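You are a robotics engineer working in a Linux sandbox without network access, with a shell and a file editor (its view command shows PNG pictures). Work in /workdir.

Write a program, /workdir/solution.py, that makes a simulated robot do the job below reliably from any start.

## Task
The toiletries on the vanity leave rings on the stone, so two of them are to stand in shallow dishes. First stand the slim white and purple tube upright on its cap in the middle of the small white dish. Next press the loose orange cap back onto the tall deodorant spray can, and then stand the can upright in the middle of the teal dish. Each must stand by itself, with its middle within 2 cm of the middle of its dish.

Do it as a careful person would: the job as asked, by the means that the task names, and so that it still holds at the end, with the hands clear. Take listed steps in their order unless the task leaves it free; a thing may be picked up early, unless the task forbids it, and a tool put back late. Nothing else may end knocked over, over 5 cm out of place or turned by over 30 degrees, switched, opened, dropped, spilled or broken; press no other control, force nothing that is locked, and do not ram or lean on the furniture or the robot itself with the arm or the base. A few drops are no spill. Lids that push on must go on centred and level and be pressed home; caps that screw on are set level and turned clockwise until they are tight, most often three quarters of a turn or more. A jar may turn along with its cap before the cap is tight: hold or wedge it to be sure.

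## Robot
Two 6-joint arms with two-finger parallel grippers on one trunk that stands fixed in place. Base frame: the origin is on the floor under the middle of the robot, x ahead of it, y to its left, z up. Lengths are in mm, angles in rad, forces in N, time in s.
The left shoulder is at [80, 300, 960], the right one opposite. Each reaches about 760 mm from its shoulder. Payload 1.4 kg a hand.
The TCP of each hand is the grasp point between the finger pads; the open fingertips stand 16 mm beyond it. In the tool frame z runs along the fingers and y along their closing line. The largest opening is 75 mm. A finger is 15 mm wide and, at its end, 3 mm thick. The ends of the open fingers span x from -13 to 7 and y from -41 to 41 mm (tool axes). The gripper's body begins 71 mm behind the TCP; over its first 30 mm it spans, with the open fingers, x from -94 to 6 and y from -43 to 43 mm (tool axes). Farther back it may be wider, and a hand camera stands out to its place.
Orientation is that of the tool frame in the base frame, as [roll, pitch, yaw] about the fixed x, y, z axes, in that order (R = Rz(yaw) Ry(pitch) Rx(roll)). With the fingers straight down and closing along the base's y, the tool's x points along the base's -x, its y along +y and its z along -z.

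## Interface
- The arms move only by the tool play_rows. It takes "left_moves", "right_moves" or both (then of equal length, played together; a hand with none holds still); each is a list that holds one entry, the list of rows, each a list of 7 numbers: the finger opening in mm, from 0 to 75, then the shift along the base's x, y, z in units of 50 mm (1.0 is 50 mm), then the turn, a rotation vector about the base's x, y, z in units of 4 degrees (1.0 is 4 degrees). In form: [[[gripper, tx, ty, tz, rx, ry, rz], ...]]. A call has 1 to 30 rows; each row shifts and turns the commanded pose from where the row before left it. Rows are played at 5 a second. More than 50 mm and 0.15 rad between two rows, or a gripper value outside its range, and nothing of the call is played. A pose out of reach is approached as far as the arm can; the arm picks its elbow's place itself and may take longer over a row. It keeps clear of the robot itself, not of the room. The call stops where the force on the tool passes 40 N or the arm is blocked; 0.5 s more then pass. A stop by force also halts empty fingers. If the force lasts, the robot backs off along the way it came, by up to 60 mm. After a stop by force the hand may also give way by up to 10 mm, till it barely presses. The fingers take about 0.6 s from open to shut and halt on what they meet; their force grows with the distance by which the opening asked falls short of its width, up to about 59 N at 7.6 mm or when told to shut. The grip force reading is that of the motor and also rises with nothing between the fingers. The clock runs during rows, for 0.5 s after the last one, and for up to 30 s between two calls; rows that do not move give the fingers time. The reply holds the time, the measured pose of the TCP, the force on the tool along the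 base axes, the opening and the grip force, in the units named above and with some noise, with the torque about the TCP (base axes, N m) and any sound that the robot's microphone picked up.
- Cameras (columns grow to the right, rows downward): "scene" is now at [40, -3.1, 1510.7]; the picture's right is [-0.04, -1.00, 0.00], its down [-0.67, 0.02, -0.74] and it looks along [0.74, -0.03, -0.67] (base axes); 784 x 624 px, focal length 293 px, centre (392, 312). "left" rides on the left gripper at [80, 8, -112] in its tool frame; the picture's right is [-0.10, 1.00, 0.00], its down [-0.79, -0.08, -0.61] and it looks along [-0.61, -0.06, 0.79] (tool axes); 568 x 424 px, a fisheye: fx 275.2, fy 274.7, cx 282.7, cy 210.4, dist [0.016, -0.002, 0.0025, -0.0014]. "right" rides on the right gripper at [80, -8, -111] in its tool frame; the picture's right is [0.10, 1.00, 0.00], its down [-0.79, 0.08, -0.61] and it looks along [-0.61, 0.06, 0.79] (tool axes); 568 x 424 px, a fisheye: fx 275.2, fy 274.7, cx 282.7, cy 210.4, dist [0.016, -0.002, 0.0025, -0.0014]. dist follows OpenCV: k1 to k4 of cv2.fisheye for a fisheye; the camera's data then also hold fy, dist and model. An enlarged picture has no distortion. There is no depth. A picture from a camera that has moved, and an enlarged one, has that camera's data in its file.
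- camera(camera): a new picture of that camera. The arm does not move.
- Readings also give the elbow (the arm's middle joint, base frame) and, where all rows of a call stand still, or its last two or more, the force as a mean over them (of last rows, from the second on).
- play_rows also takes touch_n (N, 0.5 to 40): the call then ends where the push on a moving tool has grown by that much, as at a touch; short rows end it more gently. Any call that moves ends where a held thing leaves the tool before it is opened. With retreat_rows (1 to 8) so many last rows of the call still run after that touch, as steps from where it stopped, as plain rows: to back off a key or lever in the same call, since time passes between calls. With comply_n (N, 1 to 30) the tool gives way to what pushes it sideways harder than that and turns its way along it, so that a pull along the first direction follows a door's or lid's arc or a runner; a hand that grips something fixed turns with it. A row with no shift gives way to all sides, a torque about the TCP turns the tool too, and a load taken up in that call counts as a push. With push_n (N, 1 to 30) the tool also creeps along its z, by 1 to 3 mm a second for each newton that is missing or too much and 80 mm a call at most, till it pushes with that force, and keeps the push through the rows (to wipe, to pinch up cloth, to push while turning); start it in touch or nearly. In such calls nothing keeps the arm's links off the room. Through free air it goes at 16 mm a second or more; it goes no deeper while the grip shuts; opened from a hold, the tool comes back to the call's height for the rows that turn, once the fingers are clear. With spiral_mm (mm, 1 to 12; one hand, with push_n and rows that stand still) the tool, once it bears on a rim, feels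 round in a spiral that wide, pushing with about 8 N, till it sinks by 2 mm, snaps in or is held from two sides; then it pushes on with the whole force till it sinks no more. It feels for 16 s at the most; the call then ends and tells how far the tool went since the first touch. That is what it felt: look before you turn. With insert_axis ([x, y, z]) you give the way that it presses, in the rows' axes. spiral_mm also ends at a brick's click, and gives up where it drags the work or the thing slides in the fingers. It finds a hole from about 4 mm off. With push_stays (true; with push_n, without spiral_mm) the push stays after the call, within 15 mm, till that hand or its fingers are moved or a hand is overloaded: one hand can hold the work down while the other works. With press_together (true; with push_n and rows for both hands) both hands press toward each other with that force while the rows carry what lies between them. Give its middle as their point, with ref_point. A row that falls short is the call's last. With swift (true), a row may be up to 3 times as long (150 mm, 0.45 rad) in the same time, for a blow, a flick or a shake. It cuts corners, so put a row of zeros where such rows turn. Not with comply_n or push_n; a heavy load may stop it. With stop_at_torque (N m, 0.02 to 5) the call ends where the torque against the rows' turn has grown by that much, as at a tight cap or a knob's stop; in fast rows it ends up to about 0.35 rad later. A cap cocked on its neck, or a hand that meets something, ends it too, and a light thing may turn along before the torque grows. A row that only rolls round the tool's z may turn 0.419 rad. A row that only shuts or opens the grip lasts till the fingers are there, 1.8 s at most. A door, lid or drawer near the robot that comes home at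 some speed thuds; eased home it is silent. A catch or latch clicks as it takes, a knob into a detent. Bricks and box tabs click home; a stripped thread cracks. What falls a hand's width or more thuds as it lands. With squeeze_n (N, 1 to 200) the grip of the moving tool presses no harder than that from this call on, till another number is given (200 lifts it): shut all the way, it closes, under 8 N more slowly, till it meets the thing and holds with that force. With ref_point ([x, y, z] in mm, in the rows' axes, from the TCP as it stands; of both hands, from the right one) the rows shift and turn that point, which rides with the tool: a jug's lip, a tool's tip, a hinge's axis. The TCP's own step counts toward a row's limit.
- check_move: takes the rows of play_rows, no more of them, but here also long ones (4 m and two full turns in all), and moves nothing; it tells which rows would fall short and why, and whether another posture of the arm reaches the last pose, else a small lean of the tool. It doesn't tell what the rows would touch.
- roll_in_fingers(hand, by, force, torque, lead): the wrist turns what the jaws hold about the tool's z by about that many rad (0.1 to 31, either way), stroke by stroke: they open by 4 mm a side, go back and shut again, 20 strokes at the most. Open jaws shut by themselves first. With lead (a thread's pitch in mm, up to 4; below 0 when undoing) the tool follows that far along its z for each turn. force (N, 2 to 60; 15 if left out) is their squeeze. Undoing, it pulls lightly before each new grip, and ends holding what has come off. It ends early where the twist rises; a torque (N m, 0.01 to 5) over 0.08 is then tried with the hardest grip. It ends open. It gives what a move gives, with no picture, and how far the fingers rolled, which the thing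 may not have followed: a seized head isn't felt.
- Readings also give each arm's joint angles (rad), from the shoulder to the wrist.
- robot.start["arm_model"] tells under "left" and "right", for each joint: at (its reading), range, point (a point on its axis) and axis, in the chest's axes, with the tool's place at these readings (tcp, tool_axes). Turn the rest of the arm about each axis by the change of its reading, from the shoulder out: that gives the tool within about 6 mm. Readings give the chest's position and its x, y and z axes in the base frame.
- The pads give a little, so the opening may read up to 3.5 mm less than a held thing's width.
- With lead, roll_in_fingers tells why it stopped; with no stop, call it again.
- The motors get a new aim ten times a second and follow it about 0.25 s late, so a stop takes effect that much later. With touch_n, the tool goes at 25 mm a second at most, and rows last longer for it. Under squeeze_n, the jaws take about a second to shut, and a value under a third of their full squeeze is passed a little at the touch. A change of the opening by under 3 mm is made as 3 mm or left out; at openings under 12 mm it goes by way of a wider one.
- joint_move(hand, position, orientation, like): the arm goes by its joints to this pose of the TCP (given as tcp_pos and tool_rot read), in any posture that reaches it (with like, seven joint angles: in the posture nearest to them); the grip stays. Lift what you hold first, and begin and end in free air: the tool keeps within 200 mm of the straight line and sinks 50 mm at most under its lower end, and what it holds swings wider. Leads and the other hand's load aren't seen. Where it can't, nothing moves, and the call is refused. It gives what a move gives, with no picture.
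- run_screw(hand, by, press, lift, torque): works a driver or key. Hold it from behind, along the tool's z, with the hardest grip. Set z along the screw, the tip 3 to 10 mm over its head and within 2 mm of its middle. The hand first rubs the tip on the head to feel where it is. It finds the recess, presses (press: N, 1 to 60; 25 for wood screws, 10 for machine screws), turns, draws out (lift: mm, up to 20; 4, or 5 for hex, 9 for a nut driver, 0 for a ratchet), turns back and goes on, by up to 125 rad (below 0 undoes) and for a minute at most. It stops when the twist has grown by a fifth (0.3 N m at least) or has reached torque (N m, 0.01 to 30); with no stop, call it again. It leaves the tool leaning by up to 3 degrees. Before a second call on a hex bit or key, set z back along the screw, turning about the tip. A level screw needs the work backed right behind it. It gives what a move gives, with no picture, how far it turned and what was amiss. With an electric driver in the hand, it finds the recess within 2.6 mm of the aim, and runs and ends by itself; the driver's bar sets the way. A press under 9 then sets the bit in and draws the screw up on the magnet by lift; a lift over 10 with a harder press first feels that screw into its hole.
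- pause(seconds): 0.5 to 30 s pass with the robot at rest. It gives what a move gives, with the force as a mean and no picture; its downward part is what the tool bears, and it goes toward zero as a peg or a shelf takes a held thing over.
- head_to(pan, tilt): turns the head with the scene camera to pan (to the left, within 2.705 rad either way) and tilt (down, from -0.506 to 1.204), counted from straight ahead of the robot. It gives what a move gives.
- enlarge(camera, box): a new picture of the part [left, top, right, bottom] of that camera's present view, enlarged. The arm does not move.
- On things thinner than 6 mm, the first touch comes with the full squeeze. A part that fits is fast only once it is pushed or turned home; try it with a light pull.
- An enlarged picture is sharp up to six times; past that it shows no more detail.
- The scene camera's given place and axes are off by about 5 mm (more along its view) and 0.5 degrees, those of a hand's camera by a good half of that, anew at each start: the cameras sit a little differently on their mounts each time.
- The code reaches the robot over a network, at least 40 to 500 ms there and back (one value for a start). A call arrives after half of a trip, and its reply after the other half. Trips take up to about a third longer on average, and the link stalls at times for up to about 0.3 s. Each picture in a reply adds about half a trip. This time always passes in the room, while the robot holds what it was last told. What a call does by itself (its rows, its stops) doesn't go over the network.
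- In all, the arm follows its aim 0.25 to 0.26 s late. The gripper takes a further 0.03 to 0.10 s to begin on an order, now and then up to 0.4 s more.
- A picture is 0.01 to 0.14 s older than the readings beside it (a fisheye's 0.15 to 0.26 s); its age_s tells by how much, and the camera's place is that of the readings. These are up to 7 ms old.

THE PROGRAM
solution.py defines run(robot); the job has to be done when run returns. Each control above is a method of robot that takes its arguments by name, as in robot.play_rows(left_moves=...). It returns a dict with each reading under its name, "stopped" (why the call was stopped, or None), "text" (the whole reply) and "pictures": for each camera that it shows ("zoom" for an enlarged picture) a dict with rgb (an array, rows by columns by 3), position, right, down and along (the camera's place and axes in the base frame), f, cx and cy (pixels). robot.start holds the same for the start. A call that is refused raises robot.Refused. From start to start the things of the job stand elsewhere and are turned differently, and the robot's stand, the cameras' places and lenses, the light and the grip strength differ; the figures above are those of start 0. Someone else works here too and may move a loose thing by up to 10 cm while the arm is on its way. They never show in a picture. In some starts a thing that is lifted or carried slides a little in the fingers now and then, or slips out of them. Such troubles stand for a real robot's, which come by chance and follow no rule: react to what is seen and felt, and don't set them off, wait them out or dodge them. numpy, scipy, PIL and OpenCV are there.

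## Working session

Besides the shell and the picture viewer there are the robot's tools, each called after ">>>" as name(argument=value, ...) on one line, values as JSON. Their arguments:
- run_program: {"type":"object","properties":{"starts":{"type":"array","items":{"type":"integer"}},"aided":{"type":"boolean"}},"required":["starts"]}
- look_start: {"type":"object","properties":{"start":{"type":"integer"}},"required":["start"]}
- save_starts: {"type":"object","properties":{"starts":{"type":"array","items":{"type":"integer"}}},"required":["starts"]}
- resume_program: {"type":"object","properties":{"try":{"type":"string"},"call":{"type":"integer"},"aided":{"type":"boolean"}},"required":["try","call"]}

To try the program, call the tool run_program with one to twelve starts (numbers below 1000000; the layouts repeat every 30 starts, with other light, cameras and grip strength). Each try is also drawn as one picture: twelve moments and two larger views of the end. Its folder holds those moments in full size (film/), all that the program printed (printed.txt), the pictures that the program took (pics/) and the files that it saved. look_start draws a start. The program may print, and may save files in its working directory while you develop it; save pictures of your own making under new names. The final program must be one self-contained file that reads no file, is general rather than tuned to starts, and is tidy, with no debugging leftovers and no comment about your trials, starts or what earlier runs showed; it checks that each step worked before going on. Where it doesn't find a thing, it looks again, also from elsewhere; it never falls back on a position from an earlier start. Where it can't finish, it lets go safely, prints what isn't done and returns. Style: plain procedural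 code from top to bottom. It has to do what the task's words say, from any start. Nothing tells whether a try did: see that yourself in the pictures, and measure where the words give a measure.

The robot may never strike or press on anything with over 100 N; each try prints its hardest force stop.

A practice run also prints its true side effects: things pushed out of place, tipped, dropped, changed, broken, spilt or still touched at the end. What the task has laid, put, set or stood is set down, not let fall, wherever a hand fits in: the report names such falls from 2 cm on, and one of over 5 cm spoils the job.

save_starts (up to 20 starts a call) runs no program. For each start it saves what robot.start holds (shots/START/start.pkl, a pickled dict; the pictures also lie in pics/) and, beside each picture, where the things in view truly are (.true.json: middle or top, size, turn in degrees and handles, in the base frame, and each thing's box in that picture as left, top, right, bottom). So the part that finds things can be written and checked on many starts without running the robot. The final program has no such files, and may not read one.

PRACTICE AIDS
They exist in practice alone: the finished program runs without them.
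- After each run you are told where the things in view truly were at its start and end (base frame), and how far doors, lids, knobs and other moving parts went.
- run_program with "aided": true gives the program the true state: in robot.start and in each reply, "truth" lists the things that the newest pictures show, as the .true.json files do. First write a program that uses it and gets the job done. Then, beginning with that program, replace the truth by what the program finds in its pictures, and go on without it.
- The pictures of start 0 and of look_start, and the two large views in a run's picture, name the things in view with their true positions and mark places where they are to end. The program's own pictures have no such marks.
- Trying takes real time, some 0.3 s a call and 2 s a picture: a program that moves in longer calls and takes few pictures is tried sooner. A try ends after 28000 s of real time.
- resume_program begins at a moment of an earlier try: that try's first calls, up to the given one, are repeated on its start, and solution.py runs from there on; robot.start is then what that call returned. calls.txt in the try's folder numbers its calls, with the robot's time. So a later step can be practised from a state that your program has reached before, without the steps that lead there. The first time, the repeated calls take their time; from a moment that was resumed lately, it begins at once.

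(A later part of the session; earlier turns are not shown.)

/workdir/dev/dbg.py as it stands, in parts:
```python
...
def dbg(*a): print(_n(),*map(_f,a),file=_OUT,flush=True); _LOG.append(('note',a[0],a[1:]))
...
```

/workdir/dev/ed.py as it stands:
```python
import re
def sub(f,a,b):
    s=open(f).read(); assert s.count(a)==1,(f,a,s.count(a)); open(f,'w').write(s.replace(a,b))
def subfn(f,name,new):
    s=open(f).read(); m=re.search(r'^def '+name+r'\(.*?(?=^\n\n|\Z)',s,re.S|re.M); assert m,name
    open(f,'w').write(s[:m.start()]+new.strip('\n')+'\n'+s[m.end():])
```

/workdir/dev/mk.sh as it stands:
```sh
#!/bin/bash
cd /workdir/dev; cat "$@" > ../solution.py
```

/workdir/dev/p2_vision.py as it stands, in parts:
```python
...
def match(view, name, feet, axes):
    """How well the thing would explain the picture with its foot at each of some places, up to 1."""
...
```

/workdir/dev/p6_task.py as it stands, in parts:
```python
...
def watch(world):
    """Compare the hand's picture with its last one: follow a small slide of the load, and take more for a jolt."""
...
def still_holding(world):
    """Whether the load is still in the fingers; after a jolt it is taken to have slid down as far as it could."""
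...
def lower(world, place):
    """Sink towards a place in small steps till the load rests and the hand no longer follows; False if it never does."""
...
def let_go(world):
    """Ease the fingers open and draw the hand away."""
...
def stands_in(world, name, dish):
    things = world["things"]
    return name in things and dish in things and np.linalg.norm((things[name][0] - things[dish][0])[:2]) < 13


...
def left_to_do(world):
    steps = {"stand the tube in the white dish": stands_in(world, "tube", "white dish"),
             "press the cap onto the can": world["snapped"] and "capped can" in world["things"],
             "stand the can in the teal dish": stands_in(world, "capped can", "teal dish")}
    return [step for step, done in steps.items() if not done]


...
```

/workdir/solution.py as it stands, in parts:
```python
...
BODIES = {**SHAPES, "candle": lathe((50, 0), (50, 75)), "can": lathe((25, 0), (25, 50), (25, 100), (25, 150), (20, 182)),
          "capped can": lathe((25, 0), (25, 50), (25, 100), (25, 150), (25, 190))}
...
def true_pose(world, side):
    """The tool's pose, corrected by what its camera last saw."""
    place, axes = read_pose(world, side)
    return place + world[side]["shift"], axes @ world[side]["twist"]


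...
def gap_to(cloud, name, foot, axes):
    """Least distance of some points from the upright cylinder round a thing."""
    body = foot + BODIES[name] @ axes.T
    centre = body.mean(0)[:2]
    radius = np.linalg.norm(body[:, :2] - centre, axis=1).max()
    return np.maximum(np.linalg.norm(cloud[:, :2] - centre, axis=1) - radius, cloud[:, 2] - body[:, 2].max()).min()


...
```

```bash
cd /workdir/dev && cat p6_*.py dbg.py sm.sh; ls /workdir /workdir/tries 2>/dev/null | tail -30
```

```text
# ---------------------------------------------------------------- handling

def travel(world, side, place, axes):
    return move(world, side, plan_route(world, side, place, axes), 22.0)


def back_away(world, side, way):
    place, axes = true_pose(world, side)
    move(world, side, [(place + way, axes)], 12.0)


def park(world):
    for side, parked in PARKED.items():
        for _ in range(3):
            if np.linalg.norm(true_pose(world, side)[0] - parked[0]) > 50:
                travel(world, side, *parked)


def pick(world, name, plan):
    """Take hold of a thing; False if it was not where it had been seen or the grip came up empty."""
    (foot, axes), side, place, tool = world["things"][name], plan["side"], plan["place"], plan["axes"]
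    dbg('pick', name, side, plan)
    world[side]["opening"] = plan["opening"]
    if travel(world, side, place + plan["way"] + 20 * UP, tool) or not sight(world, side, name, 28):
        return False
    move(world, side, [(place + plan["way"] * 0.7, tool)], 12.0)
    settle(world, side, place + plan["way"] * 0.7, tool, 2.5)
    if not sight(world, side, name, 8):
        back_away(world, side, plan["way"] * 0.3)
        return False
    if nudge(world, side, place - true_pose(world, side)[0], 10.0) or not sight(world, side, name, 4):
        back_away(world, side, plan["way"])
        return False
    settle(world, side, place, tool, 2.0, 3)
    set_opening(world, side, 0, squeeze_n=SQUEEZES[name])
    gap = set_opening(world, side, 0)
    if not 0.5 < gap / (2 * BODIES[name][:, 1].max()) < 1.5:
        set_opening(world, side, plan["opening"])
        back_away(world, side, plan["way"])
        return False
    place, tool = true_pose(world, side)
    world["load"] = dict(name=name, side=side, pitch=plan["pitch"], way=plan["way"], origin=foot, gap=gap, slack=0.0,
                         offset=(foot - place) @ tool * [1, 0, 1], axes=tool.T @ axes, jolted=False, cocked=False,
                         seen=None, slid=0.0)
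    del world["things"][name]
    dbg_load(world, side, 'held')
    return lift(world)


def watch(world):
    """Compare the hand's picture with its last one: follow a small slide of the load, and take more for a jolt."""
    load = world["load"]
    view = hand_view(world, load["side"])
    place, tool = true_pose(world, load["side"])
    if load["seen"] and not load["jolted"]:
        score, slide = slide_between(load["seen"][0], view, load["name"], load["seen"][1])
        dbg_load(world, load['side'], f'watch {score:.2f} {slide}')
        if score > 0.5:
            load["offset"], load["slid"] = load["offset"] - slide * UP @ tool, load["slid"] + slide
        else:
            load["jolted"] = True
    load["seen"] = view, place + tool @ load["offset"]
    return not load["jolted"]


def lift(world):
    """Raise the load a little and look whether it came along; if it slid in the fingers, leave it where it stood."""
    load, side = world["load"], world["load"]["side"]
    watch(world)
    place, tool = true_pose(world, side)
    if not nudge(world, side, 26 * UP, 9.0):
        settle(world, side, place + 18 * UP, tool, 8.0, 1)
    dbg_load(world, side, 'lifted')
    if watch(world) and load["slid"] < 7:
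        return True
    if still_holding(world):
        lower(world, load["origin"] - tool @ load["offset"])
    let_go(world)
    return False


def carry(world, place, axes):
    """Take the load to a pose in short stages, watching it after each; False if it was jolted on the way."""
    side = world["load"]["side"]
    route = plan_route(world, side, place, axes)
    stride = STRIDES[world["load"]["name"]]
    for first in range(0, len(route), stride):
        move(world, side, route[first:first + stride], 18.0)
        if not watch(world):
            return False
    return True


def still_holding(world):
    """Whether the load is still in the fingers; after a jolt it is taken to have slid down as far as it could."""
    load = world["load"]
    place, tool = true_pose(world, load["side"])
    if load["jolted"]:
        load["jolted"], load["seen"] = False, None
        foot = place + tool @ load["offset"]
        slide = max(0, min(foot[2] - COUNTER, foot[2] + BODIES[load["name"]][:, 2].max() - place[2]))
        load["offset"], load["slack"] = load["offset"] - slide * UP @ tool, load["slack"] + slide
        set_opening(world, load["side"], 0)
        watch(world)
        dbg_load(world, load['side'], 'after stop')
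    return world["reply"][load["side"] + "_finger_gap"] > 0.3 * load["gap"]


def check_load(world, view):
    """Measure in a picture where the load now sits in the fingers; the ends of a can are out of view."""
    load = world["load"]
    name = load["name"]
    place, tool = true_pose(world, load["side"])
    foot, axes = place + tool @ load["offset"], tool @ load["axes"]
    if name in ("tube", "cap"):
        feet = foot + grid([0], [0], np.arange(-16, 9 + load["slack"], 2.0))
        turned = turn(np.radians(np.arange(-60, 61, 15) if name == "tube" else [0])[:, None] * UP) @ axes
        scores, axes = max(((match(view, name, feet, trial), trial) for trial in turned), key=lambda trial: trial[0].max())
        foot = feet[scores.argmax()]
    shifts = {"tube": UP[None], "cap": free_shifts(view, middle_of(name, foot, axes))}.get(name, LEVEL)
    score, seen, axes = fit(view, name, foot, axes, shifts)
    if name == "cap":
        seen = refine(view, name, seen, axes, shifts, 13)[1]
    dbg('load seen', name, score, seen - place - tool @ load["offset"])
    if score > GOOD_MATCH[name]:
        load["offset"], load["axes"] = (seen - place) @ tool, tool.T @ axes
        if name in ("tube", "cap"):
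            load["slack"] = 0.0


def view_over(world, support, doubt):
    """The view of a hand that has come with its load over a support, or None if the support is not there."""
    side = world["load"]["side"]
    view = sight(world, side, support, doubt)
    if not view:
        expected = world["things"][support][0]
        found = not find_in(world, counter_view(world), [support])
        dbg('from head', found, world["things"][support][0] - expected)
        if found and support in FLOORS and np.linalg.norm(world["things"][support][0] - expected) < 8:
            view = sight(world, side, None, 16)
    return view


def lower(world, place):
    """Sink towards a place in small steps till the load rests and the hand no longer follows; False if it never does."""
    side = world["load"]["side"]
    heights = [true_pose(world, side)[0][2]]
    while len(heights) < 45 and heights[-1] > place[2] - 16 - world["load"]["slack"]:
        drift = np.clip(0.5 * (place - true_pose(world, side)[0]), -1, 1) * [1, 1, 0]
        if nudge(world, side, drift - 3 * UP, rest=1):
            break
        heights.append(true_pose(world, side)[0][2])
        steps = int(np.clip(2 + (heights[-1] - place[2] + world["load"]["slack"]) // 3, 2, 6))
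        if len(heights) > steps and heights[-1 - steps] - heights[-1] < 1.6:
            dbg('lower', -np.diff(heights), 'contact', true_pose(world, side)[0] - place)
            return not nudge(world, side, 2 * steps * UP, rest=1)
    dbg('no contact', -np.diff(heights))
    return False


def press_home(world):
    """Lean on the held cap a little more each step, keeping it level and over the can, till it snaps; then ease off."""
    side = world["load"]["side"]
    hand = world[side]
    set_opening(world, side, 0, squeeze_n=PRESS_SQUEEZE)
    (place, axes), aims = read_pose(world, side), [hand["aim"]]
    wrench = np.concatenate([-UP, np.cross(axes @ world["load"]["offset"], -UP)]) / 1000
    bias = joint_angles(hand, *hand["aim"]) - joint_angles(hand, place, axes)
    for force in np.arange(2.5, 28, 2.5):
        now, now_axes = read_pose(world, side)
        wanted = joint_angles(hand, np.array([*place[:2], now[2]]), axes)
        bias += 0.5 * (wanted - joint_angles(hand, now, now_axes))
        lean = arm_pose(hand, wanted)[2].T @ wrench * force / STIFFNESS
        dbg_press(world, side, force, now - place, turn_between(axes, now_axes))
        if world["snapped"] or np.abs(lean + bias).max() > 0.44 or np.linalg.norm((now - place) * [1, 1, 0.4]) > 12:
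            break
        aims.append(arm_pose(hand, wanted + bias + lean)[:2])
        if play(world, side, aims[-1:], 15.0):
            return world["snapped"]
    dbg('pressed', force, world['snapped'], world['reply'].get(side + '_mean force'), read_pose(world, side)[0] - place)
    play(world, side, aims[::-1], 15.0)
    return world["snapped"]


def set_down(world, foot, support, doubt):
    """Carry the load to a place on the counter, or on a support, and lower it there; False if it did not get there."""
    load = world["load"]
    side, rise = load["side"], HOVER[support] * UP
    plan = plan_placing(world, side, load["name"], load["pitch"], load["offset"], foot, support)
    dbg('put', support, side, plan)
    if not plan:
        return False
    load["way"] = plan["way"]
    view = carry(world, plan["place"] + rise, plan["axes"]) and view_over(world, support, doubt)
    dbg_load(world, side, 'carried')
    if not view:
        return False
    if support == "can":
        sight_shoulder(world, side, view)
    check_load(world, view)
    place = foot - plan["axes"] @ load["offset"]
    settle(world, side, place + rise, plan["axes"], 1.5)
    dbg_load(world, side, 'above', foot)
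    if load["jolted"] or np.linalg.norm(true_pose(world, side)[0] - place - rise) > 8:
        return False
    if not nudge(world, side, 8 * UP - rise, 6.0) and lower(world, place):
        if support != "can" or press_home(world):
            return True
        load["cocked"] = True
    if still_holding(world):
        back_away(world, side, rise)
    return False


def let_go(world):
    """Ease the fingers open and draw the hand away."""
    load, side = world["load"], world["load"]["side"]
    place, tool = true_pose(world, side)
    dbg_load(world, side, 'down')
    world["things"][load["name"]] = place + tool @ load["offset"], tool @ load["axes"]
    openings = np.clip(world["reply"][side + "_finger_gap"] + np.array([0, 0, 4, 4, 8, 8, 15, 25, 50, 75, 75]),
                       0, OPENINGS[load["name"]][-1])
    world["reply"] = world["robot"].play_rows(**{side + "_moves": [[[float(gap), 0, 0, 0, 0, 0, 0] for gap in openings]]})
    dbg_load(world, side, 'let go')
    world[side]["opening"], world["load"] = openings[-1], None
    back_away(world, side, load["way"])


def put(world, foot, support):
    """Set the load down at a place or on a support and let go of it; failing that, back where it came from."""
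    load = world["load"]
    for attempt in range(5):
        if attempt == 3 or load["cocked"]:
            foot, support = load["origin"], None
        if not still_holding(world) or set_down(world, on_top_of(world, support) if support else foot, support,
                                                20 + 8 * min(attempt, 1) if support else 8):
            break
    else:
        lower(world, true_pose(world, load["side"])[0] * [1, 1, 0])
    let_go(world)


# ---------------------------------------------------------------- the job

def survey(world):
    """Find everything afresh, from the head and if need be from the hands; returns the things still not seen."""
    world["earlier"].update(world["things"])
    world["overview"], world["things"] = counter_view(world), {}
    missing = find_in(world, world["overview"], ("teal dish", "candle", "white dish", "cap", "can", "tube"))
    missing = [name for name in missing if name != "candle"]
    if missing:
        missing = find_in(world, counter_view(world), missing)
    for side, lookout in LOOKOUTS.items():
        if missing:
            travel(world, side, *lookout)
            missing = find_in(world, sight(world, side, None, 20), missing)
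            park(world)
    return missing


def stands_in(world, name, dish):
    things = world["things"]
    return name in things and dish in things and np.linalg.norm((things[name][0] - things[dish][0])[:2]) < 13


def on_top_of(world, support):
    return world["things"][support][0] + FLOORS.get(support, CAP_SEAT) * UP


def transfer_to(world, name, plan, goal, support):
    """Take a thing as planned and put it at its goal; False if there is no plan."""
    if plan and pick(world, name, plan):
        put(world, goal, support)
    return bool(plan)


def bring(world, name, support):
    """Bring a thing onto its support, or to a stopover if no hand reaches both; False if neither can be done."""
    start, goal = world["things"][name][0], on_top_of(world, support)

    def cost_from(foot):
        return (plan_transfer(world, name, foot, goal, support) or {}).get("cost")

    if transfer_to(world, name, plan_transfer(world, name, start, goal, support), goal, support):
        return True
    stopover, plan = plan_stopover(world, name, (start + goal) / 2, cost_from)
    dbg('stopover', stopover - world["things"]["white dish"][0] if plan else None)
    return transfer_to(world, name, plan, stopover, None)


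def draw_can_nearer(world):
    """Stand the can where a hand reaches well over it."""
    pitch, height = GRIPS["cap"][0]

    def cost_from(foot):
        plans = [plan_placing(world, side, "cap", pitch, -height * UP @ tool_axes(pitch, 0), foot + CAP_SEAT * UP, "can")
                 for side in SHOULDERS]
        return min((plan["cost"] for plan in plans if plan), default=None)

    spot, plan = plan_stopover(world, "can", world["things"]["teal dish"][0] - [60, 0, 0], cost_from)
    dbg('can spot', spot - world["things"]["white dish"][0] if plan else None)
    return transfer_to(world, "can", plan, spot, None)


def left_to_do(world):
    steps = {"stand the tube in the white dish": stands_in(world, "tube", "white dish"),
             "press the cap onto the can": world["snapped"] and "capped can" in world["things"],
             "stand the can in the teal dish": stands_in(world, "capped can", "teal dish")}
    return [step for step, done in steps.items() if not done]


def next_step(world):
    """Work at the first step that is not done; False if there is no way to."""
    things = world["things"]
    if not stands_in(world, "tube", "white dish"):
        return bring(world, "tube", "white dish")
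    if world["snapped"] and "capped can" in things:
        return bring(world, "capped can", "teal dish")
    if "capped can" in things:
        foot, axes = things["can"] = things.pop("capped can")
        things["cap"] = foot + CAP_SEAT * UP, axes
    world["snapped"] = False
    return bring(world, "cap", "can") or draw_can_nearer(world)


def work(world):
    """Clear the head's view, then look and take one step after another for as long as there is one to take."""
    for side, parked in PARKED.items():
        place, axes = read_pose(world, side)
        move(world, side, [(place + [-20, 0, 115], axes), parked], 35.0)
        hand_view(world, side)
    world["robot"].head_to(pan=0, tilt=0.8)
    missing = survey(world)
    for _ in range(16):
        if missing or not left_to_do(world) or not next_step(world):
            break
        park(world)
        missing = survey(world)
    if missing:
        print("Not found:", ", ".join(missing))


def run(robot):
    world = dict(robot=robot, reply=robot.start, things={}, earlier={}, load=None, snapped=False)
    for side in SHOULDERS:
        world[side] = dict(aim=read_pose(world, side), shift=np.zeros(3), twist=np.eye(3), doubt=4.5, opening=75,
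                           model=robot.start["arm_model"][side], chest=np.array(robot.start["chest position"]))
    try:
        work(world)
    except robot.Refused as refusal:
        print("The robot refused a call:", refusal)
        if world["load"]:
            put(world, world["load"]["origin"], None)
        park(world)
    print("Not done: " + "; ".join(left_to_do(world)) if left_to_do(world) else "All done.")

# ---- dev only
import pickle as _pk, time as _tm
np.set_printoptions(precision=1,suppress=True,linewidth=200)
_LOG=[]; _T={}; _OUT=open('detail.txt','w') if __name__!='lib' else None
_NAMES={'night serum':'tube','shell dish':'white dish','deodorant spray':'can','ring dish':'teal dish','deodorant cap':'cap','jar candle':'candle'}
def _truth(r):
    for t in r.get('truth',[]):
        if t['name'] in _NAMES: _T[_NAMES[t['name']]]=dict(t,foot=np.array([*t['centre'][:2],t['foot_top_z'][0]]))
    if 'can' in _T: _T['capped can']=_T['can']
class _Spy:
    def __init__(s,r): s._r=r; s.start=r.start; s.Refused=r.Refused; _truth(r.start)
    def __getattr__(s,k):
        f=getattr(s._r,k)
        def g(**a):
            r=f(**a); _LOG.append((k,a,r)); _truth(r)
            odd=[l for l in r['text'].split('\n') if l.startswith(('heard','stopped')) or 'out of reach' in l]
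            if odd: dbg('!!',[l[:110] for l in odd])
            return r
        return g
def _n(): return sum(x[0] not in('note','start') for x in _LOG)
def _f(x):
    if isinstance(x,dict) and 'cost' in x: return f"cost {x['cost']:.0f} room {x['room']:.0f} pitch {x['pitch']} yaw {np.degrees(np.arctan2(x['axes'][1,2],x['axes'][0,2])):.0f} open {x['opening']} way {x['way'][2]:.0f}"
    return f'{x:.2f}' if isinstance(x,(float,np.floating)) else str(x)
def dbg(*a): print(_n(),*map(_f,a),file=_OUT,flush=True); _LOG.append(('note',a[0],a[1:]))
def dbg_found(world,name,score,foot,axes):
    if name=='teal dish' and name in _T and foot is not None: _T['ref']=foot-_T[name]['foot']
    dbg('  found',name,score,foot,*((foot-_T[name]['foot']-_T['ref'],_T[name]['tilt']) if name in _T and foot is not None else ()))
def dbg_sight(world,side,target,error,log):
    dbg(' sight',side,target,'shift',world[side]['shift']-error,' '.join(f'{n[:5]} {s:.2f} {e-error}' for n,s,e in log))
    _LOG.append(('note','state',dict(things=dict(world['things']),hand={k:v for k,v in world[side].items()},side=side,target=target,load=dict(world['load'] or {}))))
def dbg_load(world,side,tag,goal=None):
    l=world['load']; p,R=true_pose(world,side); t=_T.get(l['name']); f=p+R@l['offset']
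    dbg('load',tag,l['name'],'gap',world['reply'][side+'_finger_gap'],*(('true',t['foot'],'tilt',t['tilt'],'belief-true',f-t['foot']-_T['ref']) if t else ()),*(('belief-goal',f-goal) if goal is not None else ()))
def dbg_press(world,side,force,d,spin):
    if 'cap' in _T: dbg('  lean',force,d,np.degrees(spin),'cap',_T['cap']['centre'],_T['cap']['tilt'],'can',_T['can']['centre'][:2],_T['can']['tilt'],'gap',world['reply'][side+'_finger_gap'],world['reply'].get(side+'_mean force'))
_run=run
def run(robot):
    _LOG.append(('start',{},robot.start)); t0=_tm.process_time()
    try: _run(_Spy(robot))
    finally: dbg('cpu',_tm.process_time()-t0); _pk.dump(_LOG,open('log.pkl','wb'))
#!/bin/bash
# compact summary of runs: sm.sh PREFIX
for d in /workdir/runs/$1_start*; do echo "== $(basename $d) $(cat $d/printed.txt | tr '\n' ' ' | cut -c1-150)"; grep -E "pick|!!|press|spot|stopover|after stop|carried [^N]|no contact|slip|from head F|put.*None$" $d/detail.txt | sed -E 's/ cost [0-9]+//; s/ open [0-9]+ way [0-9]+//; s/ +/ /g' | sed -E "s, room [0-9]+,,; s, yaw -?[0-9]+,,; s,True .*,," | grep -v "heard: snap" | cut -c1-130 | tr '\n' ';'; echo; done
/workdir:
dev
dev_bak1
dev_bak2
dev_bak3
dev_bak4
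mont.py
pics
runs
shots
solution.py
start0
tab.py
```

```bash
cd /workdir; ls runs | sed 's/_start.*//' | uniq -c | tr '\n' ';'; echo; ls runs/029_start5* ; cat dev/t37.py; grep -E "found (capped|teal|tube|white)|pick|lower|load (above|down|let go)" runs/029_start5/detail.txt | cut -c1-200
```

```text
      1 002;      1 004;      3 005;      1 006;      3 007;      1 008;     12 009;      2 010;      1 011;      1 012;      3 013;      3 014;      6 015;      4 016;      6 017;      6 018;      8 019;      2 020;      8 021;      1 022;      1 023;      1 024;      1 025;      1 026;      2 027;      2 028;      8 029;
calls.txt
detail.txt
film
film.png
log.pkl
pics
printed.txt
solution.py
import glob,re,sys,numpy as np
for d in sorted(sum((glob.glob(f'/workdir/runs/{p}*') for p in sys.argv[1:]),[])):
    print('==',d[-12:],open(d+'/printed.txt').read()[:200].replace('\n','; '),end='')
    for l in open(d+'/detail.txt').read().split('\n'):
        m=re.match(r'(\d+) load (held|watch \S+ \S+|after stop|down|let go).*?(tube|capped can|cap|can) gap ([\d.]+)(?: true \[(.*?)\] tilt (\d+) belief-true \[(.*?)\])?',l)
        if m:
            z=float(m[7].split()[2]) if m[7] else 0; tilt=int(m[6] or 0); t=f't{tilt}' if tilt>5 else ''
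            if m[2]=='held': print(f'\n{m[1]} {m[3][:6]} g{float(m[4]):.1f}:',end=' '); z0=z; g0=float(m[4])
            else:
                g=f'g{float(m[4]):.1f}' if abs(float(m[4])-g0)>0.5 and m[2]!='let go' else ''; g0=float(m[4])
                if m[2][:5]=='watch':
                    s,sl=m[2].split()[1:]; print("." if float(s)>=0.8 else s[-2:] if float(s)>=0 else "-",end=""); print((f'/{sl}' if abs(float(sl))>0.6 else '')+(f'[{z:.0f}]' if abs(z-z0)>3 else '')+g+t,end=' ')
                elif m[2]!='let go' or t: print(m[2][:5]+f'[{z:.0f}]'+g+t,end=' ')
                z0=z
        elif '!!' in l and 'snap' not in l: print('!!'+l.split('!!')[1][2:70].replace('stopped in row','').replace(' hand)',')').replace('the held thing',''),end=' ')
        elif 'no contact' in l or 'pressed' in l: print(' '.join(l.split()[1:4])[:22],end=' ')
    print()
7   found teal dish 0.88 [ 491.5 -113.2  895. ] [0. 0. 0.] 0
7   found white dish 0.91 [480.5  19.9 895. ] [-1.   3.1  0. ] 0
7   found tube 0.77 [580.2  81.  895. ] [1.8 4.2 0. ] 0
7 pick tube left cost 25 room 33 pitch 44 yaw -23 open 75 way 52
42 load above tube gap 22.20 true [467.  20. 931.] tilt 2 belief-true [1.9 2.6 0.5] belief-goal [-0.2 -0.5 29.5]
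52 lower [ 2.9  1.4  2.7  3.4 -0.3  4.3  1.6  0.1 -0. ] contact [ 2.9 -2.5  0.2]
53 load down tube gap 22.20 true [470.  18. 901.] tilt 5 belief-true [3.9 1.5 1.4]
54 load let go tube gap 56.40 true [474.  16. 902.] tilt 0 belief-true [-1.9  5.1 -1.3]
58   found teal dish 1.02 [ 491.5 -113.1  895. ] [0. 0. 0.] 0
58   found white dish 0.67 [480.5  19.8 895. ] [-1.1  3.   0. ] 0
58   found tube 0.77 [485.5  16.1 902. ] [0.  3.2 0. ] 0
58 pick cap left cost 22 room 19 pitch 38 yaw -10 open 75 way 46
82 load above cap gap 45.00 true [447. 131. 913.] tilt 0 belief-true [-0.2  7.2  1.2] belief-goal [-0.2 -0.2 19.2]
89 lower [4.  2.9 3.  3.1 1.1 0.2] contact [ 2.6 -1.1  0.3]
90 load down cap gap 45.00 true [450. 129. 895.] tilt 0 belief-true [0.2 8.  0.4]
91 load let go cap gap 75.00 true [450. 129. 895.] tilt 0 belief-true [0.3 8.2 0.4]
95   found teal dish 1.03 [ 491.5 -113.2  895. ] [0. 0. 0.] 0
95   found white dish 0.69 [480.3  19.4 895. ] [-1.2  2.6  0. ] 0
95   found tube 0.77 [485.3  15.8 902. ] [-0.2  3.1  0. ] 0
95 pick cap right cost 24 room 17 pitch 38 yaw 40 open 75 way 46
132 load above cap gap 45.00 true [ 453. -219. 1088.] tilt 1 belief-true [ 1.  -1.6  0.6] belief-goal [ 0.1 -0.5 43.1]
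137 lower [ 2.3  3.1  1.1 -0. ] contact [ 0.4 -0.1  1.2]
146 load down cap gap 48.60 true [ 451. -219. 1045.] tilt 1 belief-true [ 1.8 -2.7  0.3]
147 load let go cap gap 73.50 true [ 450. -220. 1046.] tilt 0 belief-true [ 3.  -0.8 -0.2]
151   found teal dish 1.03 [ 491.1 -112.3  895. ] [0. 0. 0.] 0
151   found white dish 0.69 [480.3  19.8 895. ] [-0.8  2.1  0. ] 0
151   found capped can 0.79 [ 460.6 -225.6  895. ] [-0.5 -3.3  0. ] 0
151   found tube 0.76 [485.   16.1 902. ] [-0.   2.4  0. ] 0
151 pick capped can right cost 18 room 77 pitch 30 yaw 11 open 75 way 37
182 load above capped can gap 48.60 true [ 483. -107.  931.] tilt 1 belief-true [-3.3 -2.7 -0.3] belief-goal [-0.3  0.3 28.7]
189 lower [ 0.8  2.4  3.1  2.   0.6 -0. ] contact [ 2.   0.7 -0.7]
190 load down capped can gap 48.60 true [ 484. -107.  902.] tilt 0 belief-true [ 0.4 -1.5 -0.7]
191 load let go capped can gap 73.80 true [ 485. -106.  902.] tilt 0 belief-true [ 4.3 -1.2  2.1]
195   found teal dish 0.87 [ 488.5 -112.2  895. ] [0. 0. 0.] 0
195   found white dish 0.69 [480.   19.9 895. ] [1.6 2.2 0. ] 0
195   found capped can 0.76 [ 501.4 -109.6  902. ] [ 7.9 -1.4  0. ] 0
195   found tube 0.76 [485.   16.1 902. ] [2.6 2.3 0. ] 0
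195 pick capped can right cost 19 room 62 pitch 30 yaw 23 open 75 way 37
219 load above capped can gap 48.30 true [ 485. -109.  940.] tilt 3 belief-true [-5.3 -0.6 -6.4] belief-goal [-0.3  0.4 31.6]
230 lower [5.5 2.6 4.  1.4 3.  1.7 2.5 3.1 0.1 0.4] contact [ 3.   1.4 -8.6]
231 load down capped can gap 48.30 true [ 488. -108.  902.] tilt 1 belief-true [-0.5  1.8 -8.8]
232 load let go capped can gap 73.20 true [ 486. -106.  902.] tilt 1 belief-true [ 1.6 -0.3 -8.7]
236   found teal dish 0.87 [ 489.  -111.6  895. ] [0. 0. 0.] 0
236   found white dish 0.69 [480.4  20.6 895. ] [1.4 2.2 0. ] 0
236   found capped can 0.77 [ 503.4 -110.8  902. ] [ 8.3 -2.3  0. ] 0
236   found tube 0.77 [485.3  16.6 902. ] [2.3 2.1 0. ] 0
236 pick capped can right cost 19 room 64 pitch 30 yaw 23 open 75 way 37
261 load above capped can gap 48.60 true [ 477. -110.  937.] tilt 4 belief-true [ 2.1 -0.3 -4.7] belief-goal [-0.9 -0.3 30.3]
274 lower [ 4.4  2.8  3.3  1.   2.7  1.9  3.3 -0.   1.8  2.3  0.4 -0.2] contact [ 3.1  1.3 -7.4]
275 load down capped can gap 48.60 true [ 481. -109.  902.] tilt 1 belief-true [ 7.1  3.2 -7.4]
276 load let go capped can gap 73.50 true [ 479. -107.  902.] tilt 1 belief-true [10.7  1.7 -6.3]
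280   found teal dish 0.86 [ 488.8 -112.   895. ] [0. 0. 0.] 0
280   found white dish 0.69 [480.3  20.2 895. ] [1.4 2.3 0. ] 0
280   found capped can 0.76 [ 495.7 -111.2  902. ] [ 7.8 -2.2  0. ] 0
280   found tube 0.76 [485.3  16.3 902. ] [2.4 2.3 0. ] 0
```

```bash
cd /workdir; grep -vE "found (candle|white|tube)|lean" runs/029_start120/detail.txt | cut -c1-190 | sed 's/\. /./g; s/  */ /g' | sed -n '20,140p'
```

```text
40 load watch 0.97 0.0 tube gap 27.60 true [529.105.948.] tilt 1 belief-true [-2.8 -3. 0.9]
42 load watch 0.98 0.0 tube gap 27.60 true [525. 96.948.] tilt 1 belief-true [-2.4 -3.6 1.5]
44 load watch 0.98 0.0 tube gap 27.60 true [524. 87.949.] tilt 0 belief-true [-2. -4.8 0.6]
46 load watch 0.98 0.0 tube gap 27.60 true [520. 77.948.] tilt 0 belief-true [-2.4 -4. 0.7]
48 load watch 0.97 0.0 tube gap 27.60 true [521. 75.934.] tilt 0 belief-true [-1.8 -4.5 0.6]
49 sight left white dish shift [-8.1 6. 3.2] teal 0.71 [ 1.5 -5.7 -1.7] candl 0.96 [-14.1 2.3 1.3] white 0.62 [ 1.4 -0.9 -1.] can 0.21 [-3.6 1.9 -1.1]
49 load carried tube gap 27.60 true [521. 75.934.] tilt 0 belief-true [ 0.5 -0.2 -1.]
49 load seen tube 0.72 [-0. 0. -0.2]
53 load above tube gap 27.60 true [519. 69.931.] tilt 1 belief-true [ 0.6 -0.6 -0.9] belief-goal [ 0.3 -1.1 28.1]
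63 lower [ 2. -0.3 0.2 3.2 0.6 3.2 2.2 0.3 -0.3] contact [ 4.5 -2.2 -1.]
64 load down tube gap 27.20 true [522. 67.901.] tilt 3 belief-true [ 3.8 -1. 0.2]
65 load let go tube gap 56.40 true [524. 66.902.] tilt 0 belief-true [-4.9 4. -8.2]
69 found teal dish 1.02 [527.4 -56.2 895.] [0.0.0.] 0
69 found cap 0.92 [598.1 263.2 895.] [ 0.7 -0.6 0.] 0
69 found can 0.55 [636.5 -26.1 895.] [0.2 0.1 0.] 0
69 stopover None
69 can spot [ -24.4 -246.8 0.]
69 pick can right cost 22 room 42 pitch 30 yaw 25 open 75 way 37
71 sight right can shift [-4.3 -2.8 -8.3] candl 0.92 [-8. -6. 1.3] white 0.15 [-7. -7.6 6.1] cap 0.22 [-7.3 -6.4 2.4] can 0.79 [ 0.5 0.2 -0.1] tube 0.74 [ 0.4 8.2 -3.9]
74 sight right can shift [ -5. -3. -10.8] candl 0.95 [-8.1 -5.8 -1.9] white 0.17 [ -3.9 -14.9 8.3] cap 0.36 [ 3.9 19.5 -7.8] can 0.72 [ 1.2 0.6 -0.1] tube 0.60 [-4.2 -1.7 -2.5]
76 sight right can shift [ -4. -2.1 -10.3] candl 0.88 [ 2.4 7.2 -3.5] cap 0.86 [ 0.2 25.2 -6.2] can 0.75 [-0.5 -0.4 0.1]
81 load held can gap 48.40 true [639.-30.895.] tilt 0 belief-true [0.2 0. 0.]
83 load lifted can gap 48.00 true [634.-33.895.] tilt 1 belief-true [ 3.8 2.8 25.8]
84 load watch 0.08 12.5 can gap 48.00 true [634.-33.895.] tilt 1 belief-true [ 3.3 2.6 25.8]
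86 load after stop can gap 48.00 true [634.-33.895.] tilt 1 belief-true [3.2 2.8 0.2]
92 lower [ 0.1 -0.3 0.1 -0. 0.4 -0.1] contact [2.2 1. 0.]
93 load down can gap 48.00 true [634.-33.895.] tilt 1 belief-true [6. 3. 0.2]
94 load let go can gap 72.80 true [633.-35.895.] tilt 0 belief-true [7.2 5.3 0.6]
98 found teal dish 1.02 [527.5 -55.5 895.] [0.0.0.] 0
98 found cap 0.92 [598.1 264. 895.] [ 0.6 -0.6 0.] 0
98 found can 0.54 [629.8 -30.2 895.] [-0.6 0.3 0.] 0
98 stopover None
98 can spot [ -24.4 -246.8 0.]
98 pick can right cost 22 room 42 pitch 30 yaw 25 open 75 way 37
100 sight right can shift [ -7.3 -1.3 -10.8] candl 0.88 [ -8.5 -10.3 0.3] white 0.19 [-11.9 -17. 13.1] cap 0.21 [-3. -6.9 0.6] can 0.83 [ 0.3 0.2 -0.] tube 0.74 [ 0.9 9.1 -6.1]
104 sight right can shift [-7. 1.7 -9.6] candl 0.92 [ 1.2 2.1 -3.2] white 0.11 [ 0.5 6.9 -4.5] cap 0.34 [10.5 19.6 -6.2] can 0.76 [-0.1 -0.1 0.1] tube 0.59 [-1.6 0.9 -1.7]
106 sight right can shift [ -5.7 1. -10.] candl 0.83 [ 5.9 8.1 -2.9] cap 0.86 [ 8.6 28.2 -4.1] can 0.72 [-0.8 -0.4 0.1]
109 load held can gap 48.00 true [633.-36.895.] tilt 1 belief-true [-0.7 1.4 0.]
112 load lifted can gap 48.00 true [633.-37.910.] tilt 1 belief-true [-2.3 2.4 0.7]
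113 load watch 0.98 0.0 can gap 48.00 true [633.-37.910.] tilt 1 belief-true [-2.6 2.2 0.7]
113 put None right cost 0 room 59 pitch 30 yaw 16 open 75 way 37
115 load watch 0.13 12.5 can gap 48.00 true [636.-36.895.] tilt 1 belief-true [-10.2 -0.3 54.]
115 load carried can gap 48.00 true [636.-36.895.] tilt 1 belief-true [-10.2 -0.3 54.]
117 load after stop can gap 48.00 true [636.-36.895.] tilt 1 belief-true [-9.9 -0.5 -0.]
117 put None right cost 0 room 112 pitch 30 yaw 16 open 75 way 37
118 !! ['stopped in row 5 (right hand): the held thing left the tool; the commanded pose is now the measured one']
119 load carried can gap 28.40 true [616.-45.895.] tilt 0 belief-true [-7. -1.6 17.1]
121 load after stop can gap 12.80 true [612.-47.895.] tilt 0 belief-true [-2.2 0.2 2.9]
121 load down can gap 12.80 true [612.-47.895.] tilt 0 belief-true [-2.2 0.2 2.9]
122 load let go can gap 74.80 true [611.-47.895.] tilt 0 belief-true [-0.8 0.3 3.2]
126 found teal dish 1.03 [528.7 -55.1 895.] [0.0.0.] 0
126 found cap 0.93 [599.9 264.5 895.] [ 1.2 -0.4 0.] 0
126 found can 0.50 [612.6 -42.4 895.] [ 2.9 -0.2 0.] 0
126 stopover None
126 can spot [ -24.2 -246.8 0.]
126 pick can right cost 21 room 42 pitch 30 yaw 25 open 75 way 37
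128 sight right can shift [-5.2 -0.2 -7.6] candl 0.75 [11.5 3.2 -4.4] white 0.20 [-1.5 -5.3 6.2] cap 0.10 [ 6.8 -6.8 2.3] can 0.85 [-1. -0.5 0.4] tube 0.75 [ 5.5 8.1 -2.6]
131 sight right can shift [ -4. -1.6 -10.2] candl 0.82 [10. 3.1 -5.4] white 0.22 [ 4.3 8. -5.4] cap 0.24 [ 8.8 -2.1 -3.3] can 0.72 [-0.9 -0.4 0.3] tube 0.71 [ 2.2 1.1 -2.3]
133 sight right can shift [-1.6 -2.6 -9.4] candl 0.76 [20.9 15.5 -5.3] white 0.30 [ 5.5 -21.2 10.3] cap 0.64 [24.2 28.9 -6.6] can 0.66 [-2.7 -1.1 0.1] tube 0.59 [ 4.2 1.3 -1.]
138 load held can gap 48.00 true [611.-46.895.] tilt 0 belief-true [ 2.7 -0.9 -0.]
141 load lifted can gap 48.00 true [608.-47.916.] tilt 1 belief-true [ 2.6 -1.4 0.3]
142 load watch 0.87 0.0 can gap 48.00 true [608.-47.916.] tilt 1 belief-true [ 2.6 -1. 0.3]
142 put None right cost 0 room 54 pitch 30 yaw 16 open 75 way 37
144 load watch 0.08 3.5 can gap 47.60 true [616.-44.894.] tilt 7 belief-true [-4. -6.7 61.6]
144 load carried can gap 47.60 true [616.-44.894.] tilt 7 belief-true [-4. -6.7 61.6]
146 load after stop can gap 47.60 true [616.-44.894.] tilt 7 belief-true [-4.2 -7.1 1.]
146 put None right cost 0 room 115 pitch 30 yaw 16 open 75 way 37
148 load watch 0.99 0.0 can gap 47.60 true [612.-46.919.] tilt 8 belief-true [-6.2 -9.1 2.2]
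150 load watch 1.00 0.0 can gap 47.60 true [598.-52.942.] tilt 10 belief-true [ -9.2 -10.8 4.3]
151 !! ['right hand out of reach, approached as far as the arm can: row 2 (row 2: the arm is stretched; short by 18.0 m']
152 load watch 1.00 0.0 can gap 47.60 true [591.-56.970.] tilt 9 belief-true [-6.1 -8.4 2.8]
154 load watch 1.00 0.0 can gap 47.60 true [577.-75.986.] tilt 8 belief-true [ -6.2 -10.3 2.5]
156 load watch 1.00 0.0 can gap 47.60 true [561.-98.991.] tilt 7 belief-true [-5.7 -9.8 2.8]
158 load watch 1.00 0.0 can gap 47.60 true [ 535.-127. 993.] tilt 7 belief-true [-3.7 -8.9 1.3]
160 load watch 1.00 0.0 can gap 47.60 true [ 509.-155. 996.] tilt 6 belief-true [-3.5 -8.3 1.3]
162 load watch 1.00 0.0 can gap 47.60 true [ 495.-170. 979.] tilt 7 belief-true [-4.6 -8.7 1.1]
164 load watch 1.00 0.0 can gap 47.60 true [ 493.-171. 944.] tilt 6 belief-true [-3.9 -7.9 1.8]
166 load watch 1.00 0.0 can gap 47.60 true [ 493.-171. 914.] tilt 6 belief-true [-4. -8.6 1.5]
167 sight right None shift [-3.8 1.3 -6.9] teal 0.91 [-5.6 -3.9 -0.8] candl 0.87 [ -3.7 -11.4 1.9] white 0.30 [ 1.5 -2.6 1.4] cap 0.45 [11.4 14.4 -4.6] tube 0.75 [ 4.3 -0.3 -0.6]
167 load carried can gap 47.60 true [ 493.-171. 914.] tilt 6 belief-true [-6.5 -4.7 4.]
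167 load seen can 0.64 [ 6.1 1.6 -0.]
168 load above can gap 47.60 true [ 495.-175. 912.] tilt 5 belief-true [ 1.5 -2.4 3.9] belief-goal [-0.5 -0.2 20.9]
178 lower [ 1.5 4. 1.8 -0. 0.3 0.4 0.2 0.2 0.4] contact [1.1 0.7 0.9]
179 load down can gap 47.60 true [ 496.-175. 894.] tilt 4 belief-true [ 5.5 -0.5 3.5]
180 load let go can gap 75.20 true [ 488.-177. 895.] tilt 0 belief-true [13.6 0.9 4.4]
184 found teal dish 0.86 [519.7 -57.5 895.] [0.0.0.] 0
184 found cap 0.93 [599.1 264.3 895.] [ 1.4 -0.3 0.] 0
184 found can 0.46 [ 481.6 -170.3 895.] [-4.1 2.2 0.] 0
184 stopover [-32.5 116.2 0.]
184 pick cap left cost 23 room 19 pitch 38 yaw -4 open 75 way 46
186 sight left cap shift [-6.3 6.4 4.2] candl 0.93 [-5. 4.5 -1.6] white 0.32 [-3.2 5.9 2.3] cap 0.97 [-0.9 0.1 0.4] tube 0.79 [ 6.7 -8.3 -3.]
190 sight left cap shift [-7.5 7. 5.1] candl 0.68 [ 17.1 -11. -3.6] cap 0.95 [ 0.1 -0. -0.]
192 sight left cap shift [-7.7 7.7 5.] candl 0.19 [-5.8 4.4 -1.2] cap 0.94 [ 0.2 -0.1 0.]
197 load held cap gap 43.60 true [600.258.895.] tilt 0 belief-true [ 1.4 1.6 -0.]
200 load lifted cap gap 43.60 true [599.257.913.] tilt 1 belief-true [1.7 2.4 0.8]
201 load watch 0.98 0.0 cap gap 43.60 true [599.257.913.] tilt 1 belief-true [1.6 2.1 0.8]
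201 put None left cost 3 room 17 pitch 38 yaw -14 open 75 way 46
203 load watch 0.99 0.0 cap gap 43.60 true [568.240.917.] tilt 1 belief-true [1.1 0.9 0.5]
205 load watch 0.98 1.0 cap gap 43.20 true [520.208.916.] tilt 1 belief-true [1.3 1.4 1.5]
207 load watch 0.99 0.0 cap gap 43.20 true [488.186.914.] tilt 2 belief-true [1.5 1.7 0.8]
208 sight left None shift [-10. 8.4 5.4] teal 0.48 [-6.3 24.3 1.] candl 0.00 [15. -8.9 2.3] white 0.42 [ 10.7 -17.5 -2.8] can 0.59 [ 3.2 -4.5 1.8] tube 0.67 [ 1.3 -2.1 0.1]
208 load carried cap gap 43.20 true [488.186.914.] tilt 2 belief-true [-0.9 2.5 1.2]
208 load seen cap 0.88 [ 0. -0.6 0.4]
212 load above cap gap 43.20 true [490.183.916.] tilt 3 belief-true [-0.3 1.8 1.5] belief-goal [ 0.7 -1. 22.5]
219 lower [3.4 2.2 3. 2.3 0.6 0.5] contact [ 3. -0.3 -0.]
220 load down cap gap 43.20 true [491.182.895.] tilt 2 belief-true [ 1.8 3.2 -0.]
221 load let go cap gap 75.20 true [491.182.895.] tilt 0 belief-true [-0.9 3.3 -2.1]
225 found teal dish 1.01 [519.9 -58.1 895.] [0.0.0.] 0
225 found cap 0.94 [489.6 185.2 895.] [ 0.7 -0.7 0.] 0
225 found can 0.46 [ 487.2 -172.9 895.] [1.3 0.1 0.] 0
225 pick cap right cost 24 room 19 pitch 38 yaw 48 open 75 way 85
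228 sight right cap shift [ 0.8 -2.3 -12.6] candl 0.39 [-6.9 1.3 -2.3] cap 0.98 [-0.5 -0.8 0.7] tube 0.80 [ 4.9 2.4 -5.1]
232 sight right cap shift [ 1. -3.6 -11.2] candl 0.34 [10.2 7.2 -1.4] white 0.28 [-12.4 5. 11.7] cap 0.95 [-0.1 -0.1 0.] tube 0.69 [ 1.1 1.4 -1.6]
234 sight right cap shift [ -0. -5. -10.2] candl 0.22 [31.4 8.1 0.7] white 0.60 [ 5.1 1.1 -1.] cap 0.98 [ 0.5 0.7 -0.1] tube 0.69 [ 2. -0.4 -0.7]
239 load held cap gap 44.40 true [493.181.895.] tilt 0 belief-true [-0.6 -0.4 0.]
241 load lifted cap gap 44.40 true [492.180.920.] tilt 0 belief-true [-0.1 -0.2 -0.]
242 load watch 0.97 0.0 cap gap 44.40 true [492.180.920.] tilt 0 belief-true [-0.2 -0.3 0.]
242 put can right cost 0 room 133 pitch 38 yaw 17 open 75 way 46
244 load watch 1.00 0.0 cap gap 44.40 true [483.170.979.] tilt 1 belief-true [ 0.7 -1.2 1.4]
246 load watch 1.00 0.0 cap gap 44.40 true [ 461. 145.1034.] tilt 1 belief-true [ 1.3 -1.2 1.1]
248 load watch 0.95 0.0 cap gap 44.40 true [ 431. 113.1098.] tilt 2 belief-true [ 1.2 -2. 0.5]
```

```bash
cd /workdir; cat > dev/t41.py <<'E'
import glob,re,numpy as np
for d in sorted(sum((glob.glob(f'/workdir/runs/{p}*') for p in ('017','018','021','027','028','029')),[])):
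    try: L=open(d+'/detail.txt').read().split('\n')
    except: continue
    last={}
    for l in L:
        m=re.match(r'(\d+)\s+found (teal dish|white dish|capped can|tube) ([\d.]+) \[(.*?)\] \[(.*?)\]',l)
        if m: last[m[2]]=(np.array(m[4].split(),float),np.array(m[5].split(),float),float(m[3]))
    if len(last)<4: continue
    out=d[-12:]
    for a,b in (('tube','white dish'),('capped can','teal dish')):
        seen=(last[a][0]-last[b][0])[:2]; err=(last[a][1]-last[b][1])[:2]
        out+=f' | {a[:4]} true {np.round(seen-err).astype(int)} err {np.round(err).astype(int)}'
    print(out)
E
python3 dev/t41.py; grep -h " lower " runs/029*/detail.txt runs/021*/detail.txt | sed 's/.*contact//' | tr -d '[]' | awk '{x+=$1;y+=$2;n++; xx+=$1*$1} END{print x/n,y/n,sqrt(xx/n-x*x/n/n),n}'
```

```text
018_start100 | tube true [ 3 -1] err [0 1] | capp true [3 5] err [2 0]
018_start101 | tube true [ 7 -5] err [0 1] | capp true [1 4] err [3 0]
018_start102 | tube true [ 5 -3] err [0 0] | capp true [-2 -4] err [1 0]
018_start104 | tube true [ 4 -3] err [0 0] | capp true [1 3] err [ 2 -1]
018_start105 | tube true [ 4 -4] err [2 0] | capp true [5 4] err [1 0]
021_start114 | tube true [ 1 -2] err [-1 -1] | capp true [1 2] err [ 3 -2]
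021_start115 | tube true [ 5 -4] err [-1  0] | capp true [5 4] err [-1  1]
021_start116 | tube true [7 2] err [-2  2] | capp true [ 5 -1] err [-2  0]
021_start117 | tube true [ 6 -3] err [-1  0] | capp true [-1  3] err [1 0]
021_start118 | tube true [ 4 -3] err [0 0] | capp true [7 2] err [4 0]
021_start119 | tube true [ 1 -6] err [-2  1] | capp true [3 4] err [6 0]
021_start136 | tube true [1 0] err [0 0] | capp true [0 1] err [1 0]
029_start113 | tube true [ 4 -1] err [-1  0] | capp true [-1  1] err [-1  0]
029_start114 | tube true [ 2 -2] err [0 0] | capp true [4 4] err [ 5 -3]
029_start120 | tube true [ 4 -4] err [-1  0] | capp true [5 4] err [ 1 -1]
029_start121 | tube true [ 5 -2] err [-1  0] | capp true [5 3] err [ 0 -1]
029_start122 | tube true [ 5 -5] err [-1  0] | capp true [3 3] err [1 1]
029_start123 | tube true [ 7 -7] err [-1  0] | capp true [4 4] err [ 1 -1]
/029_start25 | tube true [ 1 -2] err [0 1] | capp true [3 3] err [ 2 -2]
s/029_start5 | tube true [ 4 -4] err [1 0] | capp true [-1  3] err [ 8 -2]
2.15278 -0.351389 1.21701 72
```

```bash
cd /workdir; python3 dev/t37.py 029 | sed 's/\. /./g' | grep -E "==|capped|can g"; grep -h " lower " runs/029*/detail.txt | sed 's/.*contact//' | tr -d '[]' | awk '{printf "%s ",$3}'; sed -n '/195 pick/,/232 load/p' runs/029_start5/detail.txt | grep load | cut -c1-120
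```

```text
== 029_start113 All done.; 
69 can g49.0: .........down[2] 
212 capped g49.0: .......down[-5] 
== 029_start114 All done.; 
65 can g49.3: 16[20]g47.2t8 after[2]t8 down[-0] 
93 can g48.6: ..g47.9 .......down[1] 
236 capped g47.9: .......down[1] 
== 029_start120 All done.; 
81 can g48.4: 08/12.5[26] after[0] down[0] 
109 can g48.0: .13/12.5[54] after[-0] !!' 5 (right):  left the tool; the co after[3]g12.8 down[3] 
138 can g48.0: .08/3.5[62]t7 after[1]t7 .t8 .t10 !!'right hand out of reach, approached as far as the arm can: row 2 (r .t9 .t8 .t7 .t7 .t6 .t7 .t6 .t6 down[4] 
295 capped g48.0: .......down[-4] 
== 029_start121 All done.; 
168 capped g49.1: ...t6 ....down[-1] 
== 029_start122 All done.; 
62 can g49.6: ...t6 ......down[-2] 
202 capped g49.6: .......down[-3] 
== 029_start123 All done.; 
76 can g48.5: ...t6 .....down[1] 
217 capped g48.1: .t6 .t9 .t8 .t8 .t7 .t6 .t6 down[-10] 
== /029_start25 All done.; 
161 capped g48.0: ...t6 .....down[-7] 
== s/029_start5 All done.; 
163 capped g48.6: ......down[-1] 
207 capped g48.3: ..t7 .t6 down[-9] 
248 capped g48.6: ..t8 .t6 down[-7] 
0.7 1.7 -0.1 2.2 -5.4 -0.7 -0.2 0.9 0.3 2.2 1.2 -1. 0. 0.9 -0. 0.5 -4.5 -0.2 -0.5 1.1 -0.9 1.2 -2.5 -0.2 2.4 -2.8 -0.1 1.1 0.6 1.3 -10.1 -1. -0.3 1.7 -6.8 0.2 0.3 1.2 -0.7 -8.6 -7.4 207 load held capped can gap 48.30 true [ 488. -106.  902.] tilt 2 belief-true [ 5.3 -2.2  0. ]
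210 load lifted capped can gap 48.30 true [ 484. -108.  913.] tilt 5 belief-true [ 2.1 -3.4  2.5]
211 load watch 0.97 0.0 capped can gap 48.30 true [ 484. -108.  913.] tilt 5 belief-true [ 2.4 -3.4  2.5]
213 load watch 0.97 0.0 capped can gap 48.30 true [ 478. -110.  936.] tilt 7 belief-true [-3.1 -9.   4.1]
215 load watch 0.99 0.0 capped can gap 48.30 true [ 471. -112.  935.] tilt 6 belief-true [-0.6 -6.6  3.2]
216 load carried capped can gap 48.30 true [ 471. -112.  935.] tilt 6 belief-true [-4.3 -1.4 -4.8]
216 load seen capped can 0.41 [-6.  -2.1 -0. ]
219 load above capped can gap 48.30 true [ 485. -109.  940.] tilt 3 belief-true [-5.3 -0.6 -6.4] belief-goal [-0.3  0.4 
231 load down capped can gap 48.30 true [ 488. -108.  902.] tilt 1 belief-true [-0.5  1.8 -8.8]
232 load let go capped can gap 73.20 true [ 486. -106.  902.] tilt 1 belief-true [ 1.6 -0.3 -8.7]
```

```bash
cd /workdir && cp -r dev dev_bak5 && cd dev && cat > /tmp/e.py <<'E'
import sys; sys.path.insert(0,'/workdir/dev')
from ed import *
f='p6_task.py'
sub(f,'''    if watch(world) and load["slid"] < 7:
        return True
    if still_holding(world):
        lower(world, load["origin"] - tool @ load["offset"])
    let_go(world)
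    return False
''','''    if watch(world) and load["slid"] < 7:
        return True
    leave(world)
    return False


def leave(world):
    """Lower a load that has slid in the fingers onto the place it was taken from, and let go of it."""
    load = world["load"]
    if still_holding(world):
        lower(world, load["origin"] - true_pose(world, load["side"])[1] @ load["offset"])
    let_go(world)
''')
sub(f,'place[2] - 16 - world','place[2] - 24 - world')
sub(f,'''    for attempt in range(5):
        if attempt == 3''','''    for attempt in range(5):
        place, tool = true_pose(world, load["side"])
        if load["jolted"] and np.linalg.norm((place + tool @ load["offset"] - load["origin"])[:2]) < 15:
            return leave(world)
        if attempt == 3''')
sub(f,'[:2]) < 13','[:2]) < 15')
sub(f,'for _ in range(16):','for _ in range(20):')
E
python3 /tmp/e.py && cat > x7.py <<'E'

# dev: fake a moved thing by shifting the belief once, right after a survey
_survey=survey; _count=[0]
def survey(world):
    missing=_survey(world); _count[0]+=1
    rng=np.random.default_rng(int(abs(world['robot'].start['left_tcp_pos'][0])*1000)+_count[0])
    if not missing and left_to_do(world) and _count[0]<12:
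        t=world['things']
        step=['tube','white dish'] if not stands_in(world,'tube','white dish') else ['capped can','teal dish'] if 'capped can' in t else ['cap','can']
        todo=[n for n in step if n not in _DONE]
        if todo:
            n=todo[0]
            for _ in range(200):
                a=rng.uniform(0,6.28); d=rng.uniform(25,95)*np.array([np.cos(a),np.sin(a),0]); foot=t[n][0]+d
                if 470<foot[0]<640 and min(gap_to(foot+BODIES[n],o,*p) for o,p in t.items() if o!=n)>8 and gap_to(foot+BODIES[n],n,*t[n])>-30:
                    t[n]=foot,t[n][1]; dbg('FAKE',n,d); break
            _DONE.add(n)
    return missing
_DONE=set()
E
./mk.sh p[1-6]_*.py dbg.py; python3 -c "import ast;ast.parse(open('/workdir/solution.py').read())"
```

```text
(no output)
```

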